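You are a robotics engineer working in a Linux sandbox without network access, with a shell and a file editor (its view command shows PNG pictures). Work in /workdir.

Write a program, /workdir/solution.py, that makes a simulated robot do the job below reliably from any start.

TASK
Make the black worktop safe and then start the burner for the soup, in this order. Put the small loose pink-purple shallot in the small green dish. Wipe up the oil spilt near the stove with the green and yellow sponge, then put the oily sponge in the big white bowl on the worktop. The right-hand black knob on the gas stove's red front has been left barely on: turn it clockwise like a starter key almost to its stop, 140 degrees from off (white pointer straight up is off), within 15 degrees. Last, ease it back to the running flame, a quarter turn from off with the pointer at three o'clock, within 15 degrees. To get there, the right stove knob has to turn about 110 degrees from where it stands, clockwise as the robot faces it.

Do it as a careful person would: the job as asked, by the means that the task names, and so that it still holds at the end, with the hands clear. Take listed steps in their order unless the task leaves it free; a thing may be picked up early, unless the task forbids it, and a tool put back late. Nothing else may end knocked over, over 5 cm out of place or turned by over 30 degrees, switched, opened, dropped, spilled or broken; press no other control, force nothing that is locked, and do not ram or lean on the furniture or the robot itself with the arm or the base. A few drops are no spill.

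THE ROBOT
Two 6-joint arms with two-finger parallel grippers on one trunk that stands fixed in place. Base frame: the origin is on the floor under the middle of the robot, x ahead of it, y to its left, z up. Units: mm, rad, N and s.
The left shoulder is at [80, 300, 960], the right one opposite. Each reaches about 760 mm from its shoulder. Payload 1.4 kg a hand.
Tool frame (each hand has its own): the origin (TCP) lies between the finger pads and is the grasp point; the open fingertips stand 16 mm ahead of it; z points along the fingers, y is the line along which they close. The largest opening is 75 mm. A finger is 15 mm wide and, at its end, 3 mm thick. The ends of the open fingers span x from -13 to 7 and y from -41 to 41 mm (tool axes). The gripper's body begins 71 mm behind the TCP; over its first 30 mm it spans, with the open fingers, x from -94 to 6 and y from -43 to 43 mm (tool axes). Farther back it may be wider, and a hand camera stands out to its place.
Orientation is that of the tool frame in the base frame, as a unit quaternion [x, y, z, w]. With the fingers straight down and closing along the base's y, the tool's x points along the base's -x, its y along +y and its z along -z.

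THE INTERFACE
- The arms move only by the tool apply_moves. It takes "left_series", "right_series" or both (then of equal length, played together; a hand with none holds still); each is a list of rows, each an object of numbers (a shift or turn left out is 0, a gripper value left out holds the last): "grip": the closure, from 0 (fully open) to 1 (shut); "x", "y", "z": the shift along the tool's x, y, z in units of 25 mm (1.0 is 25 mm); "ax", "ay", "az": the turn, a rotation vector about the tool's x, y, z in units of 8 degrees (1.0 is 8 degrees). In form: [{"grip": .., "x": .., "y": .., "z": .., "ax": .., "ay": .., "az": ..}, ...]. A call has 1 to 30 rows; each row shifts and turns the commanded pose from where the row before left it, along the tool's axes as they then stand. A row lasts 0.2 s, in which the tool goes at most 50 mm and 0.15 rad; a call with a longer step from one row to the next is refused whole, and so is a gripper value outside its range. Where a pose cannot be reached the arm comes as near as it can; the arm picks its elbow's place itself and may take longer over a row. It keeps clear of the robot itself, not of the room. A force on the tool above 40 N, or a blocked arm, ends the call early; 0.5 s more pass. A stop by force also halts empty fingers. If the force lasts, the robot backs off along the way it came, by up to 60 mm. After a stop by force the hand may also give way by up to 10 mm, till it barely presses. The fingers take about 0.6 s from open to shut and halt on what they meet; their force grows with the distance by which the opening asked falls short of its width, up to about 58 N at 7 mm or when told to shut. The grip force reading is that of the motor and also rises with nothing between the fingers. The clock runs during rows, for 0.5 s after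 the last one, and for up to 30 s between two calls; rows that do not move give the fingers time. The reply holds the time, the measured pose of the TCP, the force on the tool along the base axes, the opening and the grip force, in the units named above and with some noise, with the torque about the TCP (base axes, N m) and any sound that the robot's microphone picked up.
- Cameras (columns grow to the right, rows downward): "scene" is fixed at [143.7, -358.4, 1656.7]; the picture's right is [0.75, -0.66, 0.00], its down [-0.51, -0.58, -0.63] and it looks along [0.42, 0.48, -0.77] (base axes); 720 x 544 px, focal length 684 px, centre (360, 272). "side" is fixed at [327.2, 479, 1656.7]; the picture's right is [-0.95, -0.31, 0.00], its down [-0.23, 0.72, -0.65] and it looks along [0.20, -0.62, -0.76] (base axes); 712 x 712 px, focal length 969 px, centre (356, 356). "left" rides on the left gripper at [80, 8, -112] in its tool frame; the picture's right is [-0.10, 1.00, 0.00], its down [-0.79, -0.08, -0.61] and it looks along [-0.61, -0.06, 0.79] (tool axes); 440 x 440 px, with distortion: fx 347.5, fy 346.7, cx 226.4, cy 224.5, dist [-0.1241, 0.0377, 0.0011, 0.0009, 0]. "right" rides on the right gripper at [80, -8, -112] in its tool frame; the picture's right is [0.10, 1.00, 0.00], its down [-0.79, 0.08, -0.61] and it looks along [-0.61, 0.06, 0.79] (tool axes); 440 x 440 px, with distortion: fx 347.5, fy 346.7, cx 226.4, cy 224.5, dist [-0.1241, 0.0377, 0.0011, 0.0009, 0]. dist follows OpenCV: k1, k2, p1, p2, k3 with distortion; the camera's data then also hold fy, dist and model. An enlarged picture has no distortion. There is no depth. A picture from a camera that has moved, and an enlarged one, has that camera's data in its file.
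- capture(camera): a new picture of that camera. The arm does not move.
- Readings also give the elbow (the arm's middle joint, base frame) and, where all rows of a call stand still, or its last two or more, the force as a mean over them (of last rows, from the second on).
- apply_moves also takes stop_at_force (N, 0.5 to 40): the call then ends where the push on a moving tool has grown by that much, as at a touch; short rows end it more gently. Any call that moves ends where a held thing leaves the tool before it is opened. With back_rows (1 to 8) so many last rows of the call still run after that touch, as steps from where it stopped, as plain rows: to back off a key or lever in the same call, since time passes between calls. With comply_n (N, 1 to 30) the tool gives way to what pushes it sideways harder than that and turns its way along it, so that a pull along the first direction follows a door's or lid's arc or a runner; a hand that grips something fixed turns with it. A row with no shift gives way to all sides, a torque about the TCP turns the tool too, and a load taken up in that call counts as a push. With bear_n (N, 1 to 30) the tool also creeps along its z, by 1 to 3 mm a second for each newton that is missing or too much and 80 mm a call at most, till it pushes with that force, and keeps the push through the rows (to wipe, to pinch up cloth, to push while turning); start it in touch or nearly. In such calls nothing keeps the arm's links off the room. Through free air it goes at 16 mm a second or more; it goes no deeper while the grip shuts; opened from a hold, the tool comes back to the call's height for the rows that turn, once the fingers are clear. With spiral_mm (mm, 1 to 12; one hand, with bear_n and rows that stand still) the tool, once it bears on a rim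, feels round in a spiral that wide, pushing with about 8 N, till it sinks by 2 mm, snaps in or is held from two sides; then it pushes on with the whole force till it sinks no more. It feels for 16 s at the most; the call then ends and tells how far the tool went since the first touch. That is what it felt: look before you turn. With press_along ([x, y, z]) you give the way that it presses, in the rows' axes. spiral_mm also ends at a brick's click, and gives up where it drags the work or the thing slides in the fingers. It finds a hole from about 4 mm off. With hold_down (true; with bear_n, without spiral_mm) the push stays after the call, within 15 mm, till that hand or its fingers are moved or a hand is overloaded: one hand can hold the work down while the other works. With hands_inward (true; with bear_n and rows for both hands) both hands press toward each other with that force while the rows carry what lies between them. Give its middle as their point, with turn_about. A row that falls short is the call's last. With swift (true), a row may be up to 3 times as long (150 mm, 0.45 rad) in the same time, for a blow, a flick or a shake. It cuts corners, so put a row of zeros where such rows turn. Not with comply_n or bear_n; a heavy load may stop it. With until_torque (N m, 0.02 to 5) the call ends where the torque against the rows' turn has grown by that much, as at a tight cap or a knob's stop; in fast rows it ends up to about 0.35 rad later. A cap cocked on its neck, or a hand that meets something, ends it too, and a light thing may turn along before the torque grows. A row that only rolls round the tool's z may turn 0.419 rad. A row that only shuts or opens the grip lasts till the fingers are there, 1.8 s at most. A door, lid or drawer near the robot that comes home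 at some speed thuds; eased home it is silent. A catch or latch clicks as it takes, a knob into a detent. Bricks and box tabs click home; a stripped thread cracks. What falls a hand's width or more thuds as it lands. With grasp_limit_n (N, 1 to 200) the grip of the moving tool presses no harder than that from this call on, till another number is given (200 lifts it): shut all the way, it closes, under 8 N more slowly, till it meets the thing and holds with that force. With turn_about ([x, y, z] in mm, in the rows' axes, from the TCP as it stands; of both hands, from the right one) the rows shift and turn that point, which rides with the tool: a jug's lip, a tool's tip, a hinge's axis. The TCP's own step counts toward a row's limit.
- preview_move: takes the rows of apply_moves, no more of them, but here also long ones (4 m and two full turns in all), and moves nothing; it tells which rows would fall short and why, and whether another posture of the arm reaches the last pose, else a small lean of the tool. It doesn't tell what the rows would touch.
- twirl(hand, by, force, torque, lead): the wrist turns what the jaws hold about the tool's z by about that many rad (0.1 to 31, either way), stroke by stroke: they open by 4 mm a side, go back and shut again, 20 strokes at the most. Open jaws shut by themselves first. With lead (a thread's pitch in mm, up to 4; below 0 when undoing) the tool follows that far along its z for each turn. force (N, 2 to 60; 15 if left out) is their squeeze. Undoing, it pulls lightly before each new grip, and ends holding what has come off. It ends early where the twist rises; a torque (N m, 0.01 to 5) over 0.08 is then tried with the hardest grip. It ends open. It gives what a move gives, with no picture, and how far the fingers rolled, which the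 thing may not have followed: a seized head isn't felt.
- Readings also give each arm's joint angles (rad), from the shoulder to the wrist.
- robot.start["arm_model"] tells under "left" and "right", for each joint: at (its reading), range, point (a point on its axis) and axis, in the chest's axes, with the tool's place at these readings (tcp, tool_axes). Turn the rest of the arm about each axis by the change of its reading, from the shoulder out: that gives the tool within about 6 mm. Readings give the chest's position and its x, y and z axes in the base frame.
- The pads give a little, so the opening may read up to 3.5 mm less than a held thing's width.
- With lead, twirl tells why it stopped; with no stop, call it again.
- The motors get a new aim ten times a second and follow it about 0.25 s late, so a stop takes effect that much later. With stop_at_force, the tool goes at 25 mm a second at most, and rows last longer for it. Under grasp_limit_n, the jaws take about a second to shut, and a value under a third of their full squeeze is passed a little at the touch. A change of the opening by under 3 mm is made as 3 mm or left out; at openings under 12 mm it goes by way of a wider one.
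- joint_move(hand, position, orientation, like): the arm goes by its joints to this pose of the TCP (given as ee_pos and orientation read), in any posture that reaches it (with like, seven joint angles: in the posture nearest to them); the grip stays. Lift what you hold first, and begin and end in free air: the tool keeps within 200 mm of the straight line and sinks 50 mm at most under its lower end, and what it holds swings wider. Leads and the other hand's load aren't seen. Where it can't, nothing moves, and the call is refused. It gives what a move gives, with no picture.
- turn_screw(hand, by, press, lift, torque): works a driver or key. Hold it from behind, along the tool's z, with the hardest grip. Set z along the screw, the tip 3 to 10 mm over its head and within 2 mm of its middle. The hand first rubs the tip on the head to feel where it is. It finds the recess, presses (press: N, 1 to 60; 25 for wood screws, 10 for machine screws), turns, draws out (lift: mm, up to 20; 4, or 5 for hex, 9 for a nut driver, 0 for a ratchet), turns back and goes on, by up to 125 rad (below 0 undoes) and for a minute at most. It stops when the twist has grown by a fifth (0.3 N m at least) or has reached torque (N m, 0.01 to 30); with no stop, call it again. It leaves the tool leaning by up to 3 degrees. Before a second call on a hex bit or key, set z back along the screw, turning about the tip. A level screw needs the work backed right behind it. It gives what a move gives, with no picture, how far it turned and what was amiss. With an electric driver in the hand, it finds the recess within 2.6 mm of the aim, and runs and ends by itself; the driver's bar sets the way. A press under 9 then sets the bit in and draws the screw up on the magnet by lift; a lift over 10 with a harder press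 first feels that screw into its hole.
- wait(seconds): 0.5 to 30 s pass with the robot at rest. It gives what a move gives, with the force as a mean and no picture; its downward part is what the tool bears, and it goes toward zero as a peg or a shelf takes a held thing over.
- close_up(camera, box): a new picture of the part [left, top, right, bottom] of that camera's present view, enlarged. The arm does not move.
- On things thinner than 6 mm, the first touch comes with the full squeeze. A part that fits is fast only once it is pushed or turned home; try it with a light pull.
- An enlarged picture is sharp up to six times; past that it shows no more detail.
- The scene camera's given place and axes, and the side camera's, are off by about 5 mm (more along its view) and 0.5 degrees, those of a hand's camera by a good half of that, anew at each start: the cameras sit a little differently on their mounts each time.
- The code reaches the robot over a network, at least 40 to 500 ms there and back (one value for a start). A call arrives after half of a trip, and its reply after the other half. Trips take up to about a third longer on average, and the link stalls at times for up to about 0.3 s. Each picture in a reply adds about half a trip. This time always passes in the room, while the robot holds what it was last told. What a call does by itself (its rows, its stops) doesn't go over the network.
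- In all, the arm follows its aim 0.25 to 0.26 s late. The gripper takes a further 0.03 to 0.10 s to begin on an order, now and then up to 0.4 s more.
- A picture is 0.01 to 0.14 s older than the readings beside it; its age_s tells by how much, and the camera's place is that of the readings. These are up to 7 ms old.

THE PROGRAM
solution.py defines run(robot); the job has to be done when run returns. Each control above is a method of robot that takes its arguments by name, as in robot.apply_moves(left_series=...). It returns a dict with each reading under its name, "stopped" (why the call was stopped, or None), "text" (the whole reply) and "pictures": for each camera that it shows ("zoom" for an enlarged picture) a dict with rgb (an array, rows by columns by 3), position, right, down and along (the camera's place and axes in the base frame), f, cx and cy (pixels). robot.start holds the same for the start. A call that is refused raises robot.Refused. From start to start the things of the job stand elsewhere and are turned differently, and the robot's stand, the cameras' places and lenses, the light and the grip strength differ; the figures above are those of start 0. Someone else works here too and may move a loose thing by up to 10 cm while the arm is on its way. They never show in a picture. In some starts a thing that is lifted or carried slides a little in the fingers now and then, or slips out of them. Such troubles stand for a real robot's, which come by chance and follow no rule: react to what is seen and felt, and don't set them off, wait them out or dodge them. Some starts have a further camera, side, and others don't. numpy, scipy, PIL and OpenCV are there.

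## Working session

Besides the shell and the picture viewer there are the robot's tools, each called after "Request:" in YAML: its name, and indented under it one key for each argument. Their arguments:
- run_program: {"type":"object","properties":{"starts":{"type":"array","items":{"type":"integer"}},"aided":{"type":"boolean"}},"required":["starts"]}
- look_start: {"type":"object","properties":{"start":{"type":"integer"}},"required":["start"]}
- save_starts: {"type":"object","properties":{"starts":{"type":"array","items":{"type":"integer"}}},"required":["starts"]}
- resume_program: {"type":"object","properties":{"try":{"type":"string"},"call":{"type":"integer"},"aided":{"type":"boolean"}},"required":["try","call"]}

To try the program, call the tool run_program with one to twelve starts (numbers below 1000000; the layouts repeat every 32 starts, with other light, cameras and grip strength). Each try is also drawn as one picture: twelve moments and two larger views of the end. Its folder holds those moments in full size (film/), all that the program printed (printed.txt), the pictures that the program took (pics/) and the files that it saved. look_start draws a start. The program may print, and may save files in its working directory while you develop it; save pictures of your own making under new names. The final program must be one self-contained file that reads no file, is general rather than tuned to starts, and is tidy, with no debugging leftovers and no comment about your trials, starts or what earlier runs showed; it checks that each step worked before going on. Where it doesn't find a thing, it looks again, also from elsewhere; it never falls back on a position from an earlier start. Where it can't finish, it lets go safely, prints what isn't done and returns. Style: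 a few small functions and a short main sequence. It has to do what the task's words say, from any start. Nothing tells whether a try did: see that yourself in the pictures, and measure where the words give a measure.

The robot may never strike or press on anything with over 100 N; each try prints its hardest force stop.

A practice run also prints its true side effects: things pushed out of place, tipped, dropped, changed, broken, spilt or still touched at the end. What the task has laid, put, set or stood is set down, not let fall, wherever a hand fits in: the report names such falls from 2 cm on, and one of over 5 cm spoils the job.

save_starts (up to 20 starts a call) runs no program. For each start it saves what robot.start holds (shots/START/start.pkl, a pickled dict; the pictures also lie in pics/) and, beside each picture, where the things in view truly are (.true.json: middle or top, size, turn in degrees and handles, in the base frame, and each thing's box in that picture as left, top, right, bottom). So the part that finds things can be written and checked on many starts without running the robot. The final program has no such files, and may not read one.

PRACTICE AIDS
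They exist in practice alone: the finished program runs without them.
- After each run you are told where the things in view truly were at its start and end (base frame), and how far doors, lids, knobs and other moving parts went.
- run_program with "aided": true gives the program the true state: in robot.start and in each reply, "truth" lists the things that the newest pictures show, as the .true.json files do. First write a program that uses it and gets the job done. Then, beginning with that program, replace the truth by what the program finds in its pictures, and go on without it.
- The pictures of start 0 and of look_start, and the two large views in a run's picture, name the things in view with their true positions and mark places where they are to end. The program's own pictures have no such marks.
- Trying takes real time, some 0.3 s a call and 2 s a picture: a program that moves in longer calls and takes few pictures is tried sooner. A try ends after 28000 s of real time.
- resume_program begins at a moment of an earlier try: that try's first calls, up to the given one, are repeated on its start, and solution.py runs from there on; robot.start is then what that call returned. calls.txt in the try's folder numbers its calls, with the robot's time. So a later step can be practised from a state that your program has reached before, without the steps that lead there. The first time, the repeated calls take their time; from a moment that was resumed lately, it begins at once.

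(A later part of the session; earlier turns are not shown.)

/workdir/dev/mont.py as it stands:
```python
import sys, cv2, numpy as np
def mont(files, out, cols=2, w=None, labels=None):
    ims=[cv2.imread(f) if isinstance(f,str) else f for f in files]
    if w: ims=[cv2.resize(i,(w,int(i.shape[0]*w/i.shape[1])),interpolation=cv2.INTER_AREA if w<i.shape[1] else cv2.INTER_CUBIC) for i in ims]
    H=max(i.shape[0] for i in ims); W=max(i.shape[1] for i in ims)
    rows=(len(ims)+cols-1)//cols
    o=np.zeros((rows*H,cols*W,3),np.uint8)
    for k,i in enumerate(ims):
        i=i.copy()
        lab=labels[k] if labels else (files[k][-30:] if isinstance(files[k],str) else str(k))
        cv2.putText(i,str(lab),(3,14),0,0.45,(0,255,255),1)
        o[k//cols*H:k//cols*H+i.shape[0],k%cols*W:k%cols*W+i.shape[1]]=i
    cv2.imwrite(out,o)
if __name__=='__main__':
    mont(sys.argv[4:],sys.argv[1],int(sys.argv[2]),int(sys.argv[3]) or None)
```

Request:
run_program:
  starts: [0,1,10,20]
  aided: true

```text
start 0: the program ran to its end; ended at 65 s after 52 calls; force stops 0; side effects: bench sponge was laid on the spill, not wiped over it; picture: runs/004_start0/film.png
truly, at the start (base frame, mm): shallot middle [527.0, -100.0, 833.0], turned -33.0 degrees; sauce dish middle [645.0, -208.0, 831.0], turned -10.0 degrees; sponge middle [535.0, -196.0, 836.0]; noodle bowl middle [720.0, -50.0, 862.0], turned -90.0 degrees; right stove knob middle [603.0, 190.0, 892.0], turned to 30.0 degrees (shut 0.0, open 150.0); pot holder cloth middle [545.0, 265.0, 821.0], its own corners [[501.0, 367.0, 821.0], [492.0, 167.0, 821.0], [591.0, 163.0, 822.0], [600.0, 362.0, 821.0]], 100% lying open; bag of garlic middle [553.0, -380.0, 860.0], turned -90.0 degrees; lotus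 seed jar middle [610.0, -462.0, 885.0], turned -71.0 degrees; hand cream tube middle [560.0, -530.0, 935.0], turned -80.0 degrees; stove rag middle [546.0, 537.0, 821.0], its own corners [[479.0, 627.0, 821.0], [514.0, 431.0, 821.0], [612.0, 447.0, 822.0], [577.0, 644.0, 821.0]], 100% lying open; rice sack middle [290.0, -410.0, 597.0], turned -90.0 degrees; fermented tofu jar middle [637.0, -536.0, 870.0], turned -90.0 degrees; candied fruit tin middle [730.0, -380.0, 895.0], turned -80.0 degrees; bag of bags middle [449.0, -441.0, 601.0], turned -90.0 degrees; lime soda can middle [550.0, -630.0, 885.0], turned -75.0 degrees; bag of rice crackers middle [731.0, -380.0, 1020.0], turned -80.0 degrees
truly, at the end (base frame, mm): shallot middle [527.0, -100.0, 833.0], turned -33.0 degrees; sauce dish middle [645.0, -208.0, 831.0], turned -10.0 degrees; sponge middle [535.0, -196.0, 836.0]; noodle bowl middle [720.0, -50.0, 862.0], turned -90.0 degrees; right stove knob middle [603.0, 190.0, 892.0], turned to 30.0 degrees (shut 0.0, open 150.0); pot holder cloth middle [545.0, 265.0, 821.0], its own corners [[501.0, 367.0, 821.0], [492.0, 167.0, 821.0], [591.0, 163.0, 822.0], [600.0, 362.0, 821.0]], 100% lying open; bag of garlic middle [553.0, -380.0, 860.0], turned -90.0 degrees; stove rag middle [546.0, 537.0, 821.0], its own corners [[479.0, 627.0, 821.0], [514.0, 431.0, 821.0], [612.0, 447.0, 822.0], [577.0, 644.0, 821.0]], 100% lying open; lotus seed jar middle [610.0, -462.0, 885.0], turned -71.0 degrees; spatula middle [765.0, -190.0, 968.0], turned -90.0 degrees; spatula middle [775.0, -190.0, 975.0], turned -90.0 degrees; bag of rice crackers middle [731.0, -380.0, 1020.0], turned -80.0 degrees; hand cream tube middle [560.0, -530.0, 935.0], turned -80.0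 degrees; spatula middle [785.0, -190.0, 982.0], turned -90.0 degrees; candied fruit tin middle [730.0, -380.0, 895.0], turned -80.0 degrees; tan hand towel middle [236.0, 643.0, 800.0], its own corners [[109.0, 669.0, 714.0], [306.0, 537.0, 713.0], [393.0, 673.0, 824.0], [194.0, 800.0, 823.0]], 64% lying open
truly, parts that move: right stove knob turns from 0 (shut) to 150 (open) degrees: 30 at the start, 30 to 30 on the way, 30 at the end
', 'truth']
go right [ 450. -200.  930.] err [ 2.3  2.4 -3.4] rot [-0.3  0.   0.1] F [4.0, 2.3, 1.6] w 74.9 q [0.257, 0.541, 0.0, 1.33, 1.098, 1.573, -0.007] stop None []
snap p3 right ['right'] (440, 440, 3) f 347.5 1.0 ['stopped', 'text', 'taken', 'truth']
go right [ 450. -130.  920.] err [ 2.6 -0.8 -5.5] rot [-0.4  0.7 -0.3] F [3.9, 1.1, -0.7] w 74.9 q [0.407, 0.4, 0.0, 1.616, 0.707, 1.569, -0.007] stop None []
snap p4 right ['right'] (440, 440, 3) f 347.5 1.4 ['stopped', 'text', 'taken', 'truth']
go right [ 480. -130.  900.] err [-0.6 -0.6 -4.9] rot [-0.7  1.1  0.2] F [3.3, 2.1, 0.3] w 74.9 q [0.386, 0.38, 0.0, 1.778, 0.393, 1.573, -0.003] stop None []
snap p5 right ['right'] (440, 440, 3) f 347.5 1.0 ['stopped', 'text', 'taken', 'truth']
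go right [ 500. -180.  900.] err [-3.6 -0.4 -4.4] rot [-0.5  0.8  0.5] F [0.3, 0.3, -1.0] w 74.9 q [0.271, 0.377, 0.0, 1.782, 0.387, 1.576, -0.003] stop None []
snap p6 right ['right'] (440, 440, 3) f 347.5 1.0 ['stopped', 'text', 'taken', 'truth']
go right [ 500. -180.  900.] err [-0.3  0.2 -5.1] rot [-0.4  0.8  0.3] F [4.4, 1.6, -1.6] w 74.9 q [0.195, 0.37, 0.0, 1.819, 0.356, 1.534, 0.637] stop None []
snap p7 right ['right'] (440, 440, 3) f 347.5 1.5 ['stopped', 'text', 'taken', 'truth']
go right [ 500. -180.  910.] err [-1.3 -0.6 -6. ] rot [-0.1  0.9 -0.2] F [1.3, -0.8, -1.3] w 74.9 q [0.339, 0.356, 0.0, 1.799, 0.393, 1.614, -0.632] stop None []
snap p8 right ['right'] (440, 440, 3) f 347.5 1.2 ['stopped', 'text', 'taken', 'truth']
go right [ 480. -200.  920.] err [-2.3  0.4 -4.8] rot [-0.5  0.5  0. ] F [-1.9, 1.5, -2.4] w 74.9 q [0.147, 0.339, 0.0, 1.735, 0.595, 1.189, -0.632] stop None []
snap p9 right ['right'] (440, 440, 3) f 347.5 1.3 ['stopped', 'text', 'taken', 'truth']
go right [ 480. -120.  920.] err [-0.6 -1.7  1.6] rot [ 0.2 -0.1  0.2] F [-3.3, -2.8, -1.4] w 74.9 q [0.499, 0.449, 0.0, 1.553, 0.7, 2.012, 0.742] stop None []
snap p10 right ['right'] (440, 440, 3) f 347.5 0.8 ['stopped', 'text', 'taken', 'truth']
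go right [ 450. -130.  920.] err [-1.8 -0.3 -5.7] rot [-0.5  0.8 -0.2] F [-2.4, -0.3, -2.5] w 74.9 q [0.412, 0.384, 0.0, 1.639, 0.698, 1.573, -0.003] stop None []
snap p11 right ['right'] (440, 440, 3) f 347.5 1.2 ['stopped', 'text', 'taken', 'truth']
go right [ 420. -200. 1000.] err [-0.6  0.1  3.1] rot [ 0.1 -0.1  0.4] F [-4.5, 0.0, -2.5] w 74.9 q [0.272, 0.414, 0.0, 1.216, 1.335, 1.573, 0.003] stop None []
snap p12 right ['right'] (440, 440, 3) f 347.5 1.0 ['stopped', 'text', 'taken', 'truth']

start 1: the program ran to its end; ended at 64 s after 52 calls; force stops 0; side effects: bench sponge was laid on the spill, not wiped over it; picture: runs/004_start1/film.png
truly, at the start (base frame, mm): shallot middle [578.0, -143.0, 833.0], turned -47.0 degrees; sauce dish middle [680.0, -200.0, 831.0], turned -90.0 degrees; sponge middle [537.0, -221.0, 836.0]; noodle bowl middle [735.0, -22.0, 862.0], turned 7.0 degrees; right stove knob middle [603.0, 190.0, 892.0], turned to 30.0 degrees (shut 0.0, open 150.0); pot holder cloth middle [545.0, 265.0, 821.0], its own corners [[501.0, 367.0, 821.0], [492.0, 167.0, 821.0], [591.0, 163.0, 822.0], [600.0, 362.0, 821.0]], 100% lying open; bag of garlic middle [553.0, -380.0, 860.0], turned -90.0 degrees; lotus seed jar middle [610.0, -462.0, 885.0], turned -71.0 degrees; hand cream tube middle [560.0, -530.0, 935.0], turned -80.0 degrees; stove rag middle [546.0, 537.0, 821.0], its own corners [[479.0, 627.0, 821.0], [514.0, 431.0, 821.0], [612.0, 447.0, 822.0], [577.0, 644.0, 821.0]], 100% lying open; rice sack middle [290.0, -410.0, 597.0], turned -90.0 degrees; fermented tofu jar middle [637.0, -536.0, 870.0], turned -90.0 degrees; candied fruit tin middle [730.0, -380.0, 895.0], turned -80.0 degrees; bag of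 bags middle [449.0, -441.0, 601.0], turned -90.0 degrees; lime soda can middle [550.0, -630.0, 885.0], turned -75.0 degrees; bag of rice crackers middle [731.0, -380.0, 1020.0], turned -80.0 degrees
truly, at the end (base frame, mm): shallot middle [578.0, -143.0, 833.0], turned -47.0 degrees; sauce dish middle [680.0, -200.0, 831.0], turned -90.0 degrees; sponge middle [537.0, -221.0, 836.0]; noodle bowl middle [735.0, -22.0, 862.0], turned 7.0 degrees; right stove knob middle [603.0, 190.0, 892.0], turned to 30.0 degrees (shut 0.0, open 150.0); pot holder cloth middle [545.0, 265.0, 821.0], its own corners [[501.0, 367.0, 821.0], [492.0, 167.0, 821.0], [591.0, 163.0, 822.0], [600.0, 362.0, 821.0]], 100% lying open; bag of garlic middle [553.0, -380.0, 860.0], turned -90.0 degrees; stove rag middle [546.0, 537.0, 821.0], its own corners [[479.0, 627.0, 821.0], [514.0, 431.0, 821.0], [612.0, 447.0, 822.0], [577.0, 644.0, 821.0]], 100% lying open; spatula middle [765.0, -190.0, 968.0], turned -90.0 degrees; lotus seed jar middle [610.0, -462.0, 885.0], turned -71.0 degrees; spatula middle [775.0, -190.0, 975.0], turned -90.0 degrees; bag of rice crackers middle [731.0, -380.0, 1020.0], turned -80.0 degrees; spatula middle [785.0, -190.0, 982.0], turned -90.0 degrees; hand cream tube middle [560.0, -530.0, 935.0], turned -80.0 degrees; candied fruit tin middle [730.0, -380.0, 895.0], turned -80.0 degrees; tan hand towel middle [236.0, 643.0, 800.0], its own corners [[109.0, 669.0, 714.0], [306.0, 537.0, 713.0], [393.0, 673.0, 824.0], [194.0, 800.0, 823.0]], 64% lying open
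truly, parts that move: right stove knob turns from 0 (shut) to 150 (open) degrees: 30 at the start, 30 to 30 on the way, 30 at the end
taken', 'truth']
go right [ 450. -200.  930.] err [ 1.9  1.7 -3.4] rot [0.  0.2 0.1] F [3.9, 1.2, 0.6] w 74.9 q [0.253, 0.539, 0.0, 1.333, 1.098, 1.567, -0.01] stop None []
snap p3 right ['right'] (440, 440, 3) f 347.5 0.8 ['stopped', 'text', 'taken', 'truth']
go right [ 450. -130.  920.] err [-1.2 -0.6 -3.5] rot [-0.1  0.9 -0.1] F [4.0, 1.3, -0.7] w 74.9 q [0.408, 0.384, 0.0, 1.632, 0.705, 1.56, -0.005] stop None []
snap p4 right ['right'] (440, 440, 3) f 347.5 1.2 ['stopped', 'text', 'taken', 'truth']
go right [ 480. -130.  900.] err [-0.9  0.8 -4. ] rot [-0.2  0.8  0.2] F [3.3, 1.2, -0.5] w 74.9 q [0.386, 0.375, 0.0, 1.784, 0.386, 1.566, -0.002] stop None []
snap p5 right ['right'] (440, 440, 3) f 347.5 1.0 ['stopped', 'text', 'taken', 'truth']
go right [ 500. -180.  900.] err [-2.3  0.5 -2.9] rot [0.  0.5 0.3] F [0.1, 0.0, -1.3] w 74.9 q [0.267, 0.375, 0.0, 1.782, 0.382, 1.569, 0.002] stop None []
snap p6 right ['right'] (440, 440, 3) f 347.5 0.9 ['stopped', 'text', 'taken', 'truth']
go right [ 500. -180.  900.] err [-1.6  0.  -5.1] rot [-0.4  0.9  0.3] F [2.8, 1.4, -0.9] w 74.9 q [0.195, 0.367, 0.0, 1.824, 0.358, 1.532, 0.637] stop None []
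snap p7 right ['right'] (440, 440, 3) f 347.5 1.6 ['stopped', 'text', 'taken', 'truth']
go right [ 500. -180.  910.] err [ 0.1 -0.2 -4.3] rot [ 0.1  0.8 -0. ] F [3.4, 1.1, 0.2] w 74.9 q [0.337, 0.356, 0.0, 1.794, 0.393, 1.609, -0.632] stop None []
snap p8 right ['right'] (440, 440, 3) f 347.5 1.2 ['stopped', 'text', 'taken', 'truth']
go right [ 480. -200.  920.] err [-1.8  0.  -3. ] rot [-0.3  0.3  0.1] F [-2.4, -0.2, -1.8] w 74.9 q [0.145, 0.339, 0.0, 1.731, 0.599, 1.183, -0.634] stop None []
snap p9 right ['right'] (440, 440, 3) f 347.5 1.2 ['stopped', 'text', 'taken', 'truth']
go right [ 480. -120.  920.] err [-0.6 -1.7  2.2] rot [ 0.3 -0.   0.3] F [-4.5, -3.4, -1.4] w 74.9 q [0.497, 0.449, 0.0, 1.55, 0.705, 2.011, 0.745] stop None []
snap p10 right ['right'] (440, 440, 3) f 347.5 0.9 ['stopped', 'text', 'taken', 'truth']
go right [ 450. -130.  920.] err [-0.6  1.2 -6.2] rot [-0.3  0.5 -0.3] F [1.1, 1.2, -1.7] w 74.9 q [0.415, 0.387, 0.0, 1.637, 0.691, 1.573, 0.002] stop None []
snap p11 right ['right'] (440, 440, 3) f 347.5 1.2 ['stopped', 'text', 'taken', 'truth']
go right [ 420. -200. 1000.] err [-0.7  1.5  0.8] rot [ 0.3 -0.   0.6] F [-3.3, -0.3, -1.3] w 74.9 q [0.274, 0.414, 0.0, 1.225, 1.328, 1.567, 0.003] stop None []
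snap p12 right ['right'] (440, 440, 3) f 347.5 0.8 ['stopped', 'text', 'taken', 'truth']

start 10: the program ran to its end; ended at 75 s after 52 calls; force stops 0; side effects: bench sponge was laid on the spill, not wiped over it; picture: runs/004_start10/film.png
truly, at the start (base frame, mm): shallot middle [578.0, -79.0, 833.0], turned 12.0 degrees; sauce dish middle [680.0, -200.0, 831.0], turned -90.0 degrees; sponge middle [571.0, -211.0, 836.0]; noodle bowl middle [720.0, -50.0, 862.0], turned -90.0 degrees; right stove knob middle [603.0, 190.0, 892.0], turned to 30.0 degrees (shut 0.0, open 150.0); pot holder cloth middle [545.0, 265.0, 821.0], its own corners [[501.0, 367.0, 821.0], [492.0, 167.0, 821.0], [591.0, 163.0, 822.0], [600.0, 362.0, 821.0]], 100% lying open; bag of garlic middle [553.0, -380.0, 860.0], turned -90.0 degrees; lotus seed jar middle [610.0, -462.0, 885.0], turned -71.0 degrees; stove rag middle [546.0, 537.0, 821.0], its own corners [[479.0, 627.0, 821.0], [514.0, 431.0, 821.0], [612.0, 447.0, 822.0], [577.0, 644.0, 821.0]], 100% lying open; hand cream tube middle [560.0, -530.0, 935.0], turned -80.0 degrees; rice sack middle [290.0, -410.0, 597.0], turned -90.0 degrees; fermented tofu jar middle [637.0, -536.0, 870.0], turned -90.0 degrees; candied fruit tin middle [730.0, -380.0, 895.0], turned -80.0 degrees; bag of bags middle [449.0, -441.0, 601.0], turned -90.0 degrees; lime soda can middle [550.0, -630.0, 885.0], turned -75.0 degrees; bag of rice crackers middle [731.0, -380.0, 1020.0], turned -80.0 degrees
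truly, at the end (base frame, mm): shallot middle [578.0, -79.0, 833.0], turned 12.0 degrees; sauce dish middle [680.0, -200.0, 831.0], turned -90.0 degrees; sponge middle [571.0, -211.0, 836.0]; noodle bowl middle [720.0, -50.0, 862.0], turned -90.0 degrees; right stove knob middle [603.0, 190.0, 892.0], turned to 30.0 degrees (shut 0.0, open 150.0); pot holder cloth middle [545.0, 265.0, 821.0], its own corners [[501.0, 367.0, 821.0], [492.0, 167.0, 821.0], [591.0, 163.0, 822.0], [600.0, 362.0, 821.0]], 100% lying open; bag of garlic middle [553.0, -380.0, 860.0], turned -90.0 degrees; stove rag middle [546.0, 537.0, 821.0], its own corners [[479.0, 627.0, 821.0], [514.0, 431.0, 821.0], [612.0, 447.0, 822.0], [577.0, 644.0, 821.0]], 100% lying open; spatula middle [765.0, -190.0, 968.0], turned -90.0 degrees; lotus seed jar middle [610.0, -462.0, 885.0], turned -71.0 degrees; spatula middle [775.0, -190.0, 975.0], turned -90.0 degrees; bag of rice crackers middle [731.0, -380.0, 1020.0], turned -80.0 degrees; spatula middle [785.0, -190.0, 982.0], turned -90.0 degrees; hand cream tube middle [560.0, -530.0, 935.0], turned -80.0 degrees; candied fruit tin middle [730.0, -380.0, 895.0], turned -80.0 degrees; tan hand towel middle [236.0, 643.0, 800.0], its own corners [[109.0, 669.0, 714.0], [306.0, 537.0, 713.0], [393.0, 673.0, 824.0], [194.0, 800.0, 823.0]], 64% lying open
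truly, parts that move: right stove knob turns from 0 (shut) to 150 (open) degrees: 30 at the start, 30 to 30 on the way, 30 at the end
 'taken', 'truth']
go right [ 450. -200.  930.] err [-0.2  2.  -3. ] rot [-0.3  0.4 -0. ] F [2.5, 1.4, 0.2] w 75.0 q [0.257, 0.534, 0.0, 1.34, 1.1, 1.573, -0.003] stop None []
snap p3 right ['right'] (440, 440, 3) f 347.5 1.3 ['stopped', 'text', 'taken', 'truth']
go right [ 450. -130.  920.] err [ 0.8 -0.6 -3.9] rot [-0.1  0.6 -0.2] F [3.6, 0.6, -0.3] w 75.0 q [0.407, 0.387, 0.0, 1.628, 0.7, 1.566, -0.005] stop None []
snap p4 right ['right'] (440, 440, 3) f 347.5 1.6 ['stopped', 'text', 'taken', 'truth']
go right [ 480. -130.  900.] err [-1.2  2.6 -3.7] rot [-0.1  0.6  0.5] F [3.7, 1.8, -0.8] w 75.0 q [0.389, 0.374, 0.0, 1.787, 0.38, 1.567, 0.0] stop None []
snap p5 right ['right'] (440, 440, 3) f 347.5 1.1 ['stopped', 'text', 'taken', 'truth']
go right [ 500. -180.  900.] err [-3.2  0.4 -4.3] rot [-0.1  0.6  0.3] F [-2.0, -1.1, -1.6] w 75.0 q [0.269, 0.375, 0.0, 1.785, 0.38, 1.569, 0.002] stop None []
snap p6 right ['right'] (440, 440, 3) f 347.5 1.6 ['stopped', 'text', 'taken', 'truth']
go right [ 500. -180.  900.] err [-1.1  0.4 -5.7] rot [-0.7  0.6  0.4] F [4.5, 1.4, 0.1] w 75.0 q [0.199, 0.367, 0.0, 1.826, 0.353, 1.538, 0.635] stop None []
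snap p7 right ['right'] (440, 440, 3) f 347.5 1.3 ['stopped', 'text', 'taken', 'truth']
go right [ 500. -180.  910.] err [ 1.1  0.1 -2.5] rot [ 0.3  0.5 -0.4] F [3.5, 0.4, -1.0] w 75.0 q [0.337, 0.356, 0.0, 1.791, 0.393, 1.613, -0.627] stop None []
snap p8 right ['right'] (440, 440, 3) f 347.5 1.9 ['stopped', 'text', 'taken', 'truth']
go right [ 480. -200.  920.] err [-2.4  0.5 -4.2] rot [-0.3  0.5 -0.1] F [-1.6, 0.5, -1.2] w 75.0 q [0.147, 0.337, 0.0, 1.737, 0.593, 1.185, -0.627] stop None []
snap p9 right ['right'] (440, 440, 3) f 347.5 1.2 ['stopped', 'text', 'taken', 'truth']
go right [ 480. -120.  920.] err [-0.7 -0.5  1.4] rot [ 0.1 -0.3  0.5] F [-3.2, -3.6, -0.2] w 75.0 q [0.503, 0.449, 0.0, 1.555, 0.696, 2.016, 0.744] stop None []
snap p10 right ['right'] (440, 440, 3) f 347.5 1.5 ['stopped', 'text', 'taken', 'truth']
go right [ 450. -130.  920.] err [ 0.   2.7 -4.8] rot [-0.3  0.3 -0.3] F [1.0, 1.7, -1.3] w 75.0 q [0.419, 0.387, 0.0, 1.632, 0.693, 1.574, 0.002] stop None []
snap p11 right ['right'] (440, 440, 3) f 347.5 1.3 ['stopped', 'text', 'taken', 'truth']
go right [ 420. -200. 1000.] err [-1.8  1.5  2. ] rot [ 0.  -0.6  0.3] F [-5.8, -1.5, -2.6] w 75.0 q [0.278, 0.4, 0.0, 1.241, 1.316, 1.574, 0.009] stop None []
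snap p12 right ['right'] (440, 440, 3) f 347.5 2.3 ['stopped', 'text', 'taken', 'truth']

start 20: the program ran to its end; ended at 53 s after 52 calls; force stops 0; side effects: bench sponge was laid on the spill, not wiped over it; picture: runs/004_start20/film.png
truly, at the start (base frame, mm): shallot middle [590.0, -91.0, 833.0], turned 164.0 degrees; sauce dish middle [680.0, -200.0, 831.0], turned -90.0 degrees; sponge middle [546.0, -268.0, 836.0]; noodle bowl middle [720.0, -50.0, 862.0], turned -90.0 degrees; right stove knob middle [603.0, 190.0, 892.0], turned to 30.0 degrees (shut 0.0, open 150.0); pot holder cloth middle [545.0, 265.0, 821.0], its own corners [[501.0, 367.0, 821.0], [492.0, 167.0, 821.0], [591.0, 163.0, 822.0], [600.0, 362.0, 821.0]], 100% lying open; bag of garlic middle [553.0, -380.0, 860.0], turned -90.0 degrees; lotus seed jar middle [610.0, -462.0, 885.0], turned -71.0 degrees; hand cream tube middle [560.0, -530.0, 935.0], turned -80.0 degrees; stove rag middle [546.0, 537.0, 821.0], its own corners [[479.0, 627.0, 821.0], [514.0, 431.0, 821.0], [612.0, 447.0, 822.0], [577.0, 644.0, 821.0]], 100% lying open; rice sack middle [290.0, -410.0, 597.0], turned -90.0 degrees; fermented tofu jar middle [637.0, -536.0, 870.0], turned -90.0 degrees; candied fruit tin middle [730.0, -380.0, 895.0], turned -80.0 degrees; bag of bags middle [449.0, -441.0, 601.0], turned -90.0 degrees; lime soda can middle [550.0, -630.0, 885.0], turned -75.0 degrees; bag of rice crackers middle [731.0, -380.0, 1020.0], turned -80.0 degrees
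truly, at the end (base frame, mm): shallot middle [590.0, -91.0, 833.0], turned 164.0 degrees; sauce dish middle [680.0, -200.0, 831.0], turned -90.0 degrees; sponge middle [546.0, -268.0, 836.0]; noodle bowl middle [720.0, -50.0, 862.0], turned -90.0 degrees; right stove knob middle [603.0, 190.0, 892.0], turned to 30.0 degrees (shut 0.0, open 150.0); pot holder cloth middle [545.0, 265.0, 821.0], its own corners [[501.0, 367.0, 821.0], [492.0, 167.0, 821.0], [591.0, 163.0, 822.0], [600.0, 362.0, 821.0]], 100% lying open; bag of garlic middle [553.0, -380.0, 860.0], turned -90.0 degrees; stove rag middle [546.0, 537.0, 821.0], its own corners [[479.0, 627.0, 821.0], [514.0, 431.0, 821.0], [612.0, 447.0, 822.0], [577.0, 644.0, 821.0]], 100% lying open; lotus seed jar middle [610.0, -462.0, 885.0], turned -71.0 degrees; spatula middle [765.0, -190.0, 968.0], turned -90.0 degrees; spatula middle [775.0, -190.0, 975.0], turned -90.0 degrees; bag of rice crackers middle [731.0, -380.0, 1020.0], turned -80.0 degrees; hand cream tube middle [560.0, -530.0, 935.0], turned -80.0 degrees; spatula middle [785.0, -190.0, 982.0], turned -90.0 degrees; candied fruit tin middle [730.0, -380.0, 895.0], turned -80.0 degrees; tan hand towel middle [236.0, 643.0, 800.0], its own corners [[109.0, 669.0, 714.0], [306.0, 537.0, 713.0], [393.0, 673.0, 824.0], [194.0, 800.0, 823.0]], 64% lying open
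truly, parts that move: right stove knob turns from 0 (shut) to 150 (open) degrees: 30 at the start, 30 to 30 on the way, 30 at the end
 'truth']
go right [ 450. -200.  930.] err [ 1.4  1.8 -2.6] rot [0.  0.2 0.1] F [5.6, 2.7, 1.1] w 74.9 q [0.253, 0.534, 0.0, 1.337, 1.096, 1.567, -0.009] stop None []
snap p3 right ['right'] (440, 440, 3) f 347.5 0.7 ['stopped', 'text', 'taken', 'truth']
go right [ 450. -130.  920.] err [ 1.1 -1.1 -3.5] rot [-0.2  0.8 -0.3] F [5.2, 1.8, 0.8] w 74.9 q [0.407, 0.389, 0.0, 1.623, 0.705, 1.566, -0.007] stop None []
snap p4 right ['right'] (440, 440, 3) f 347.5 0.9 ['stopped', 'text', 'taken', 'truth']
go right [ 480. -130.  900.] err [-1.   2.  -3.4] rot [-0.3  0.4  0.5] F [3.3, 1.5, -0.6] w 74.9 q [0.389, 0.374, 0.0, 1.787, 0.38, 1.569, -0.003] stop None []
snap p5 right ['right'] (440, 440, 3) f 347.5 0.7 ['stopped', 'text', 'taken', 'truth']
go right [ 500. -180.  900.] err [-3.9  1.6 -3.9] rot [-0.2  0.6  0.6] F [-0.7, -0.4, -0.8] w 74.9 q [0.272, 0.374, 0.0, 1.789, 0.379, 1.571, -0.002] stop None []
snap p6 right ['right'] (440, 440, 3) f 347.5 0.6 ['stopped', 'text', 'taken', 'truth']
go right [ 500. -180.  900.] err [-1.1  0.5 -5.6] rot [-0.6  0.5  0.5] F [4.5, 1.9, 0.0] w 74.9 q [0.199, 0.368, 0.0, 1.826, 0.351, 1.538, 0.634] stop None []
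snap p7 right ['right'] (440, 440, 3) f 347.5 0.9 ['stopped', 'text', 'taken', 'truth']
go right [ 500. -180.  910.] err [ 0.4 -0.8 -4. ] rot [ 0.1  0.7 -0.2] F [3.0, 0.3, -0.2] w 74.9 q [0.335, 0.356, 0.0, 1.792, 0.394, 1.611, -0.63] stop None []
snap p8 right ['right'] (440, 440, 3) f 347.5 0.8 ['stopped', 'text', 'taken', 'truth']
go right [ 480. -200.  920.] err [-2.3  0.3 -3.9] rot [-0.5  0.4  0. ] F [-0.8, -0.2, -1.5] w 74.9 q [0.147, 0.339, 0.0, 1.733, 0.597, 1.185, -0.634] stop None []
snap p9 right ['right'] (440, 440, 3) f 347.5 0.9 ['stopped', 'text', 'taken', 'truth']
go right [ 480. -120.  920.] err [-0.1 -0.5  2.8] rot [ 0.4 -0.3  0.3] F [-3.6, -3.0, -1.3] w 74.9 q [0.501, 0.449, 0.0, 1.548, 0.703, 2.011, 0.747] stop None []
snap p10 right ['right'] (440, 440, 3) f 347.5 0.6 ['stopped', 'text', 'taken', 'truth']
go right [ 450. -130.  920.] err [-1.2  0.6 -6.7] rot [-0.6  0.6 -0.1] F [0.3, 0.6, -1.6] w 74.9 q [0.415, 0.386, 0.0, 1.642, 0.689, 1.574, -0.003] stop None []
snap p11 right ['right'] (440, 440, 3) f 347.5 0.9 ['stopped', 'text', 'taken', 'truth']
go right [ 420. -200. 1000.] err [-2.5  1.3  2.3] rot [ 0.  -0.6  0.4] F [-4.6, -0.9, -2.9] w 74.9 q [0.276, 0.398, 0.0, 1.243, 1.318, 1.573, 0.005] stop None []
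snap p12 right ['right'] (440, 440, 3) f 347.5 0.6 ['stopped', 'text', 'taken', 'truth']
```

```bash
cd /workdir; head -26 runs/004_start0/printed.txt | sed 's/ w 74.9.*//' | cut -c1-120; R=runs/004_start0/pics; python3 dev/mont.py dev/m1.png 5 360 $(ls $R/*_right.png | tail -13)
```

```text
go right [ 400. -250.  980.] err [ 0.3 -1.6 -4.7] rot [-0.2  0.9 -0.1] F [4.7, 0.7, -0.7]
  zero [400.3, -251.3, 975.2] [0.5, 0.6, -1.9]
  zero [400.2, -251.1, 975.3] [-3.4, -2.5, -2.7]
  zero [400.1, -250.6, 976.1] [0.5, 1.0, -1.4]
go right [ 402. -250.  980.] err [-1.  -0.7 -2.5] rot [-0.2  0.7 -0.2] F [-1.2, -0.6, -2.6]
go right [ 404. -250.  980.] err [-0.4 -0.1  1. ] rot [-0.1  0.1 -0.1] F [-3.0, -1.0, -2.1]
go right [ 406. -250.  980.] err [-0.8 -0.1  1.6] rot [-0.1 -0.1 -0.2] F [-4.9, -0.2, -2.4]
go right [ 408. -250.  980.] err [-1.2 -0.4  1.1] rot [-0.1 -0.1 -0.2] F [-4.4, -0.7, -2.7]
go right [ 406. -250.  980.] err [0.7 0.1 1.3] rot [-0.1 -0.1 -0.2] F [-0.5, -0.6, 0.7]
go right [ 404. -250.  980.] err [1.6 0.  0.3] rot [-0.1  0.2 -0.1] F [3.8, 0.5, 0.9]
go right [ 402. -250.  980.] err [ 1.   0.  -2.4] rot [-0.2  0.8 -0.1] F [3.7, 0.4, 0.3]
go right [ 400. -250.  980.] err [ 1.4 -0.3 -2.8] rot [-0.2  0.8 -0.1] F [4.9, 1.0, 1.0]
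go right [ 400. -248.  980.] err [ 1.2 -1.7 -2.9] rot [-0.2  0.8 -0.1] F [2.7, -0.6, 0.1]
go right [ 400. -246.  980.] err [ 0.7 -1.8 -2.8] rot [-0.2  0.8 -0.1] F [3.0, -0.4, 0.2]
go right [ 400. -244.  980.] err [ 0.5 -2.4 -2.9] rot [-0.2  0.8 -0.1] F [1.3, -0.1, -0.7]
go right [ 400. -246.  980.] err [ 0.5 -0.6 -2.8] rot [-0.2  0.8 -0.1] F [1.0, -0.4, -0.7]
go right [ 400. -248.  980.] err [ 0.7  1.  -2.6] rot [-0.2  0.8 -0.1] F [0.5, -0.3, -0.2]
go right [ 400. -250.  980.] err [ 0.8  1.8 -2.5] rot [-0.2  0.8 -0.2] F [2.7, 1.4, 0.5]
go right [ 400. -252.  980.] err [ 1.   2.2 -2.5] rot [-0.3  0.8 -0.2] F [2.9, 0.5, 0.7]
go right [ 400. -252.  982.] err [ 0.2  2.  -4.5] rot [-0.2  1.  -0.1] F [0.2, 1.9, -1.0]
go right [ 400. -252.  984.] err [-0.2  1.4 -5.2] rot [-0.3  1.  -0.1] F [-1.3, 0.6, -2.6]
go right [ 400. -252.  986.] err [ 0.   1.5 -5.5] rot [-0.2  1.  -0.1] F [-0.1, 0.4, -2.6]
go right [ 400. -252.  984.] err [ 0.   1.7 -3.4] rot [-0.2  1.  -0.1] F [2.4, 0.6, 0.6]
go right [ 400. -252.  982.] err [ 0.7  1.4 -2.6] rot [-0.2  0.8 -0.1] F [5.0, 1.3, 1.3]
go right [ 400. -252.  980.] err [ 0.8  1.8 -2.3] rot [-0.2  0.7 -0.1] F [3.8, 1.8, 1.1]
go right [ 400. -252.  978.] err [ 0.5  1.1 -3.2] rot [-0.2  0.8 -0.1] F [3.2, 2.0, 0.1]
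```

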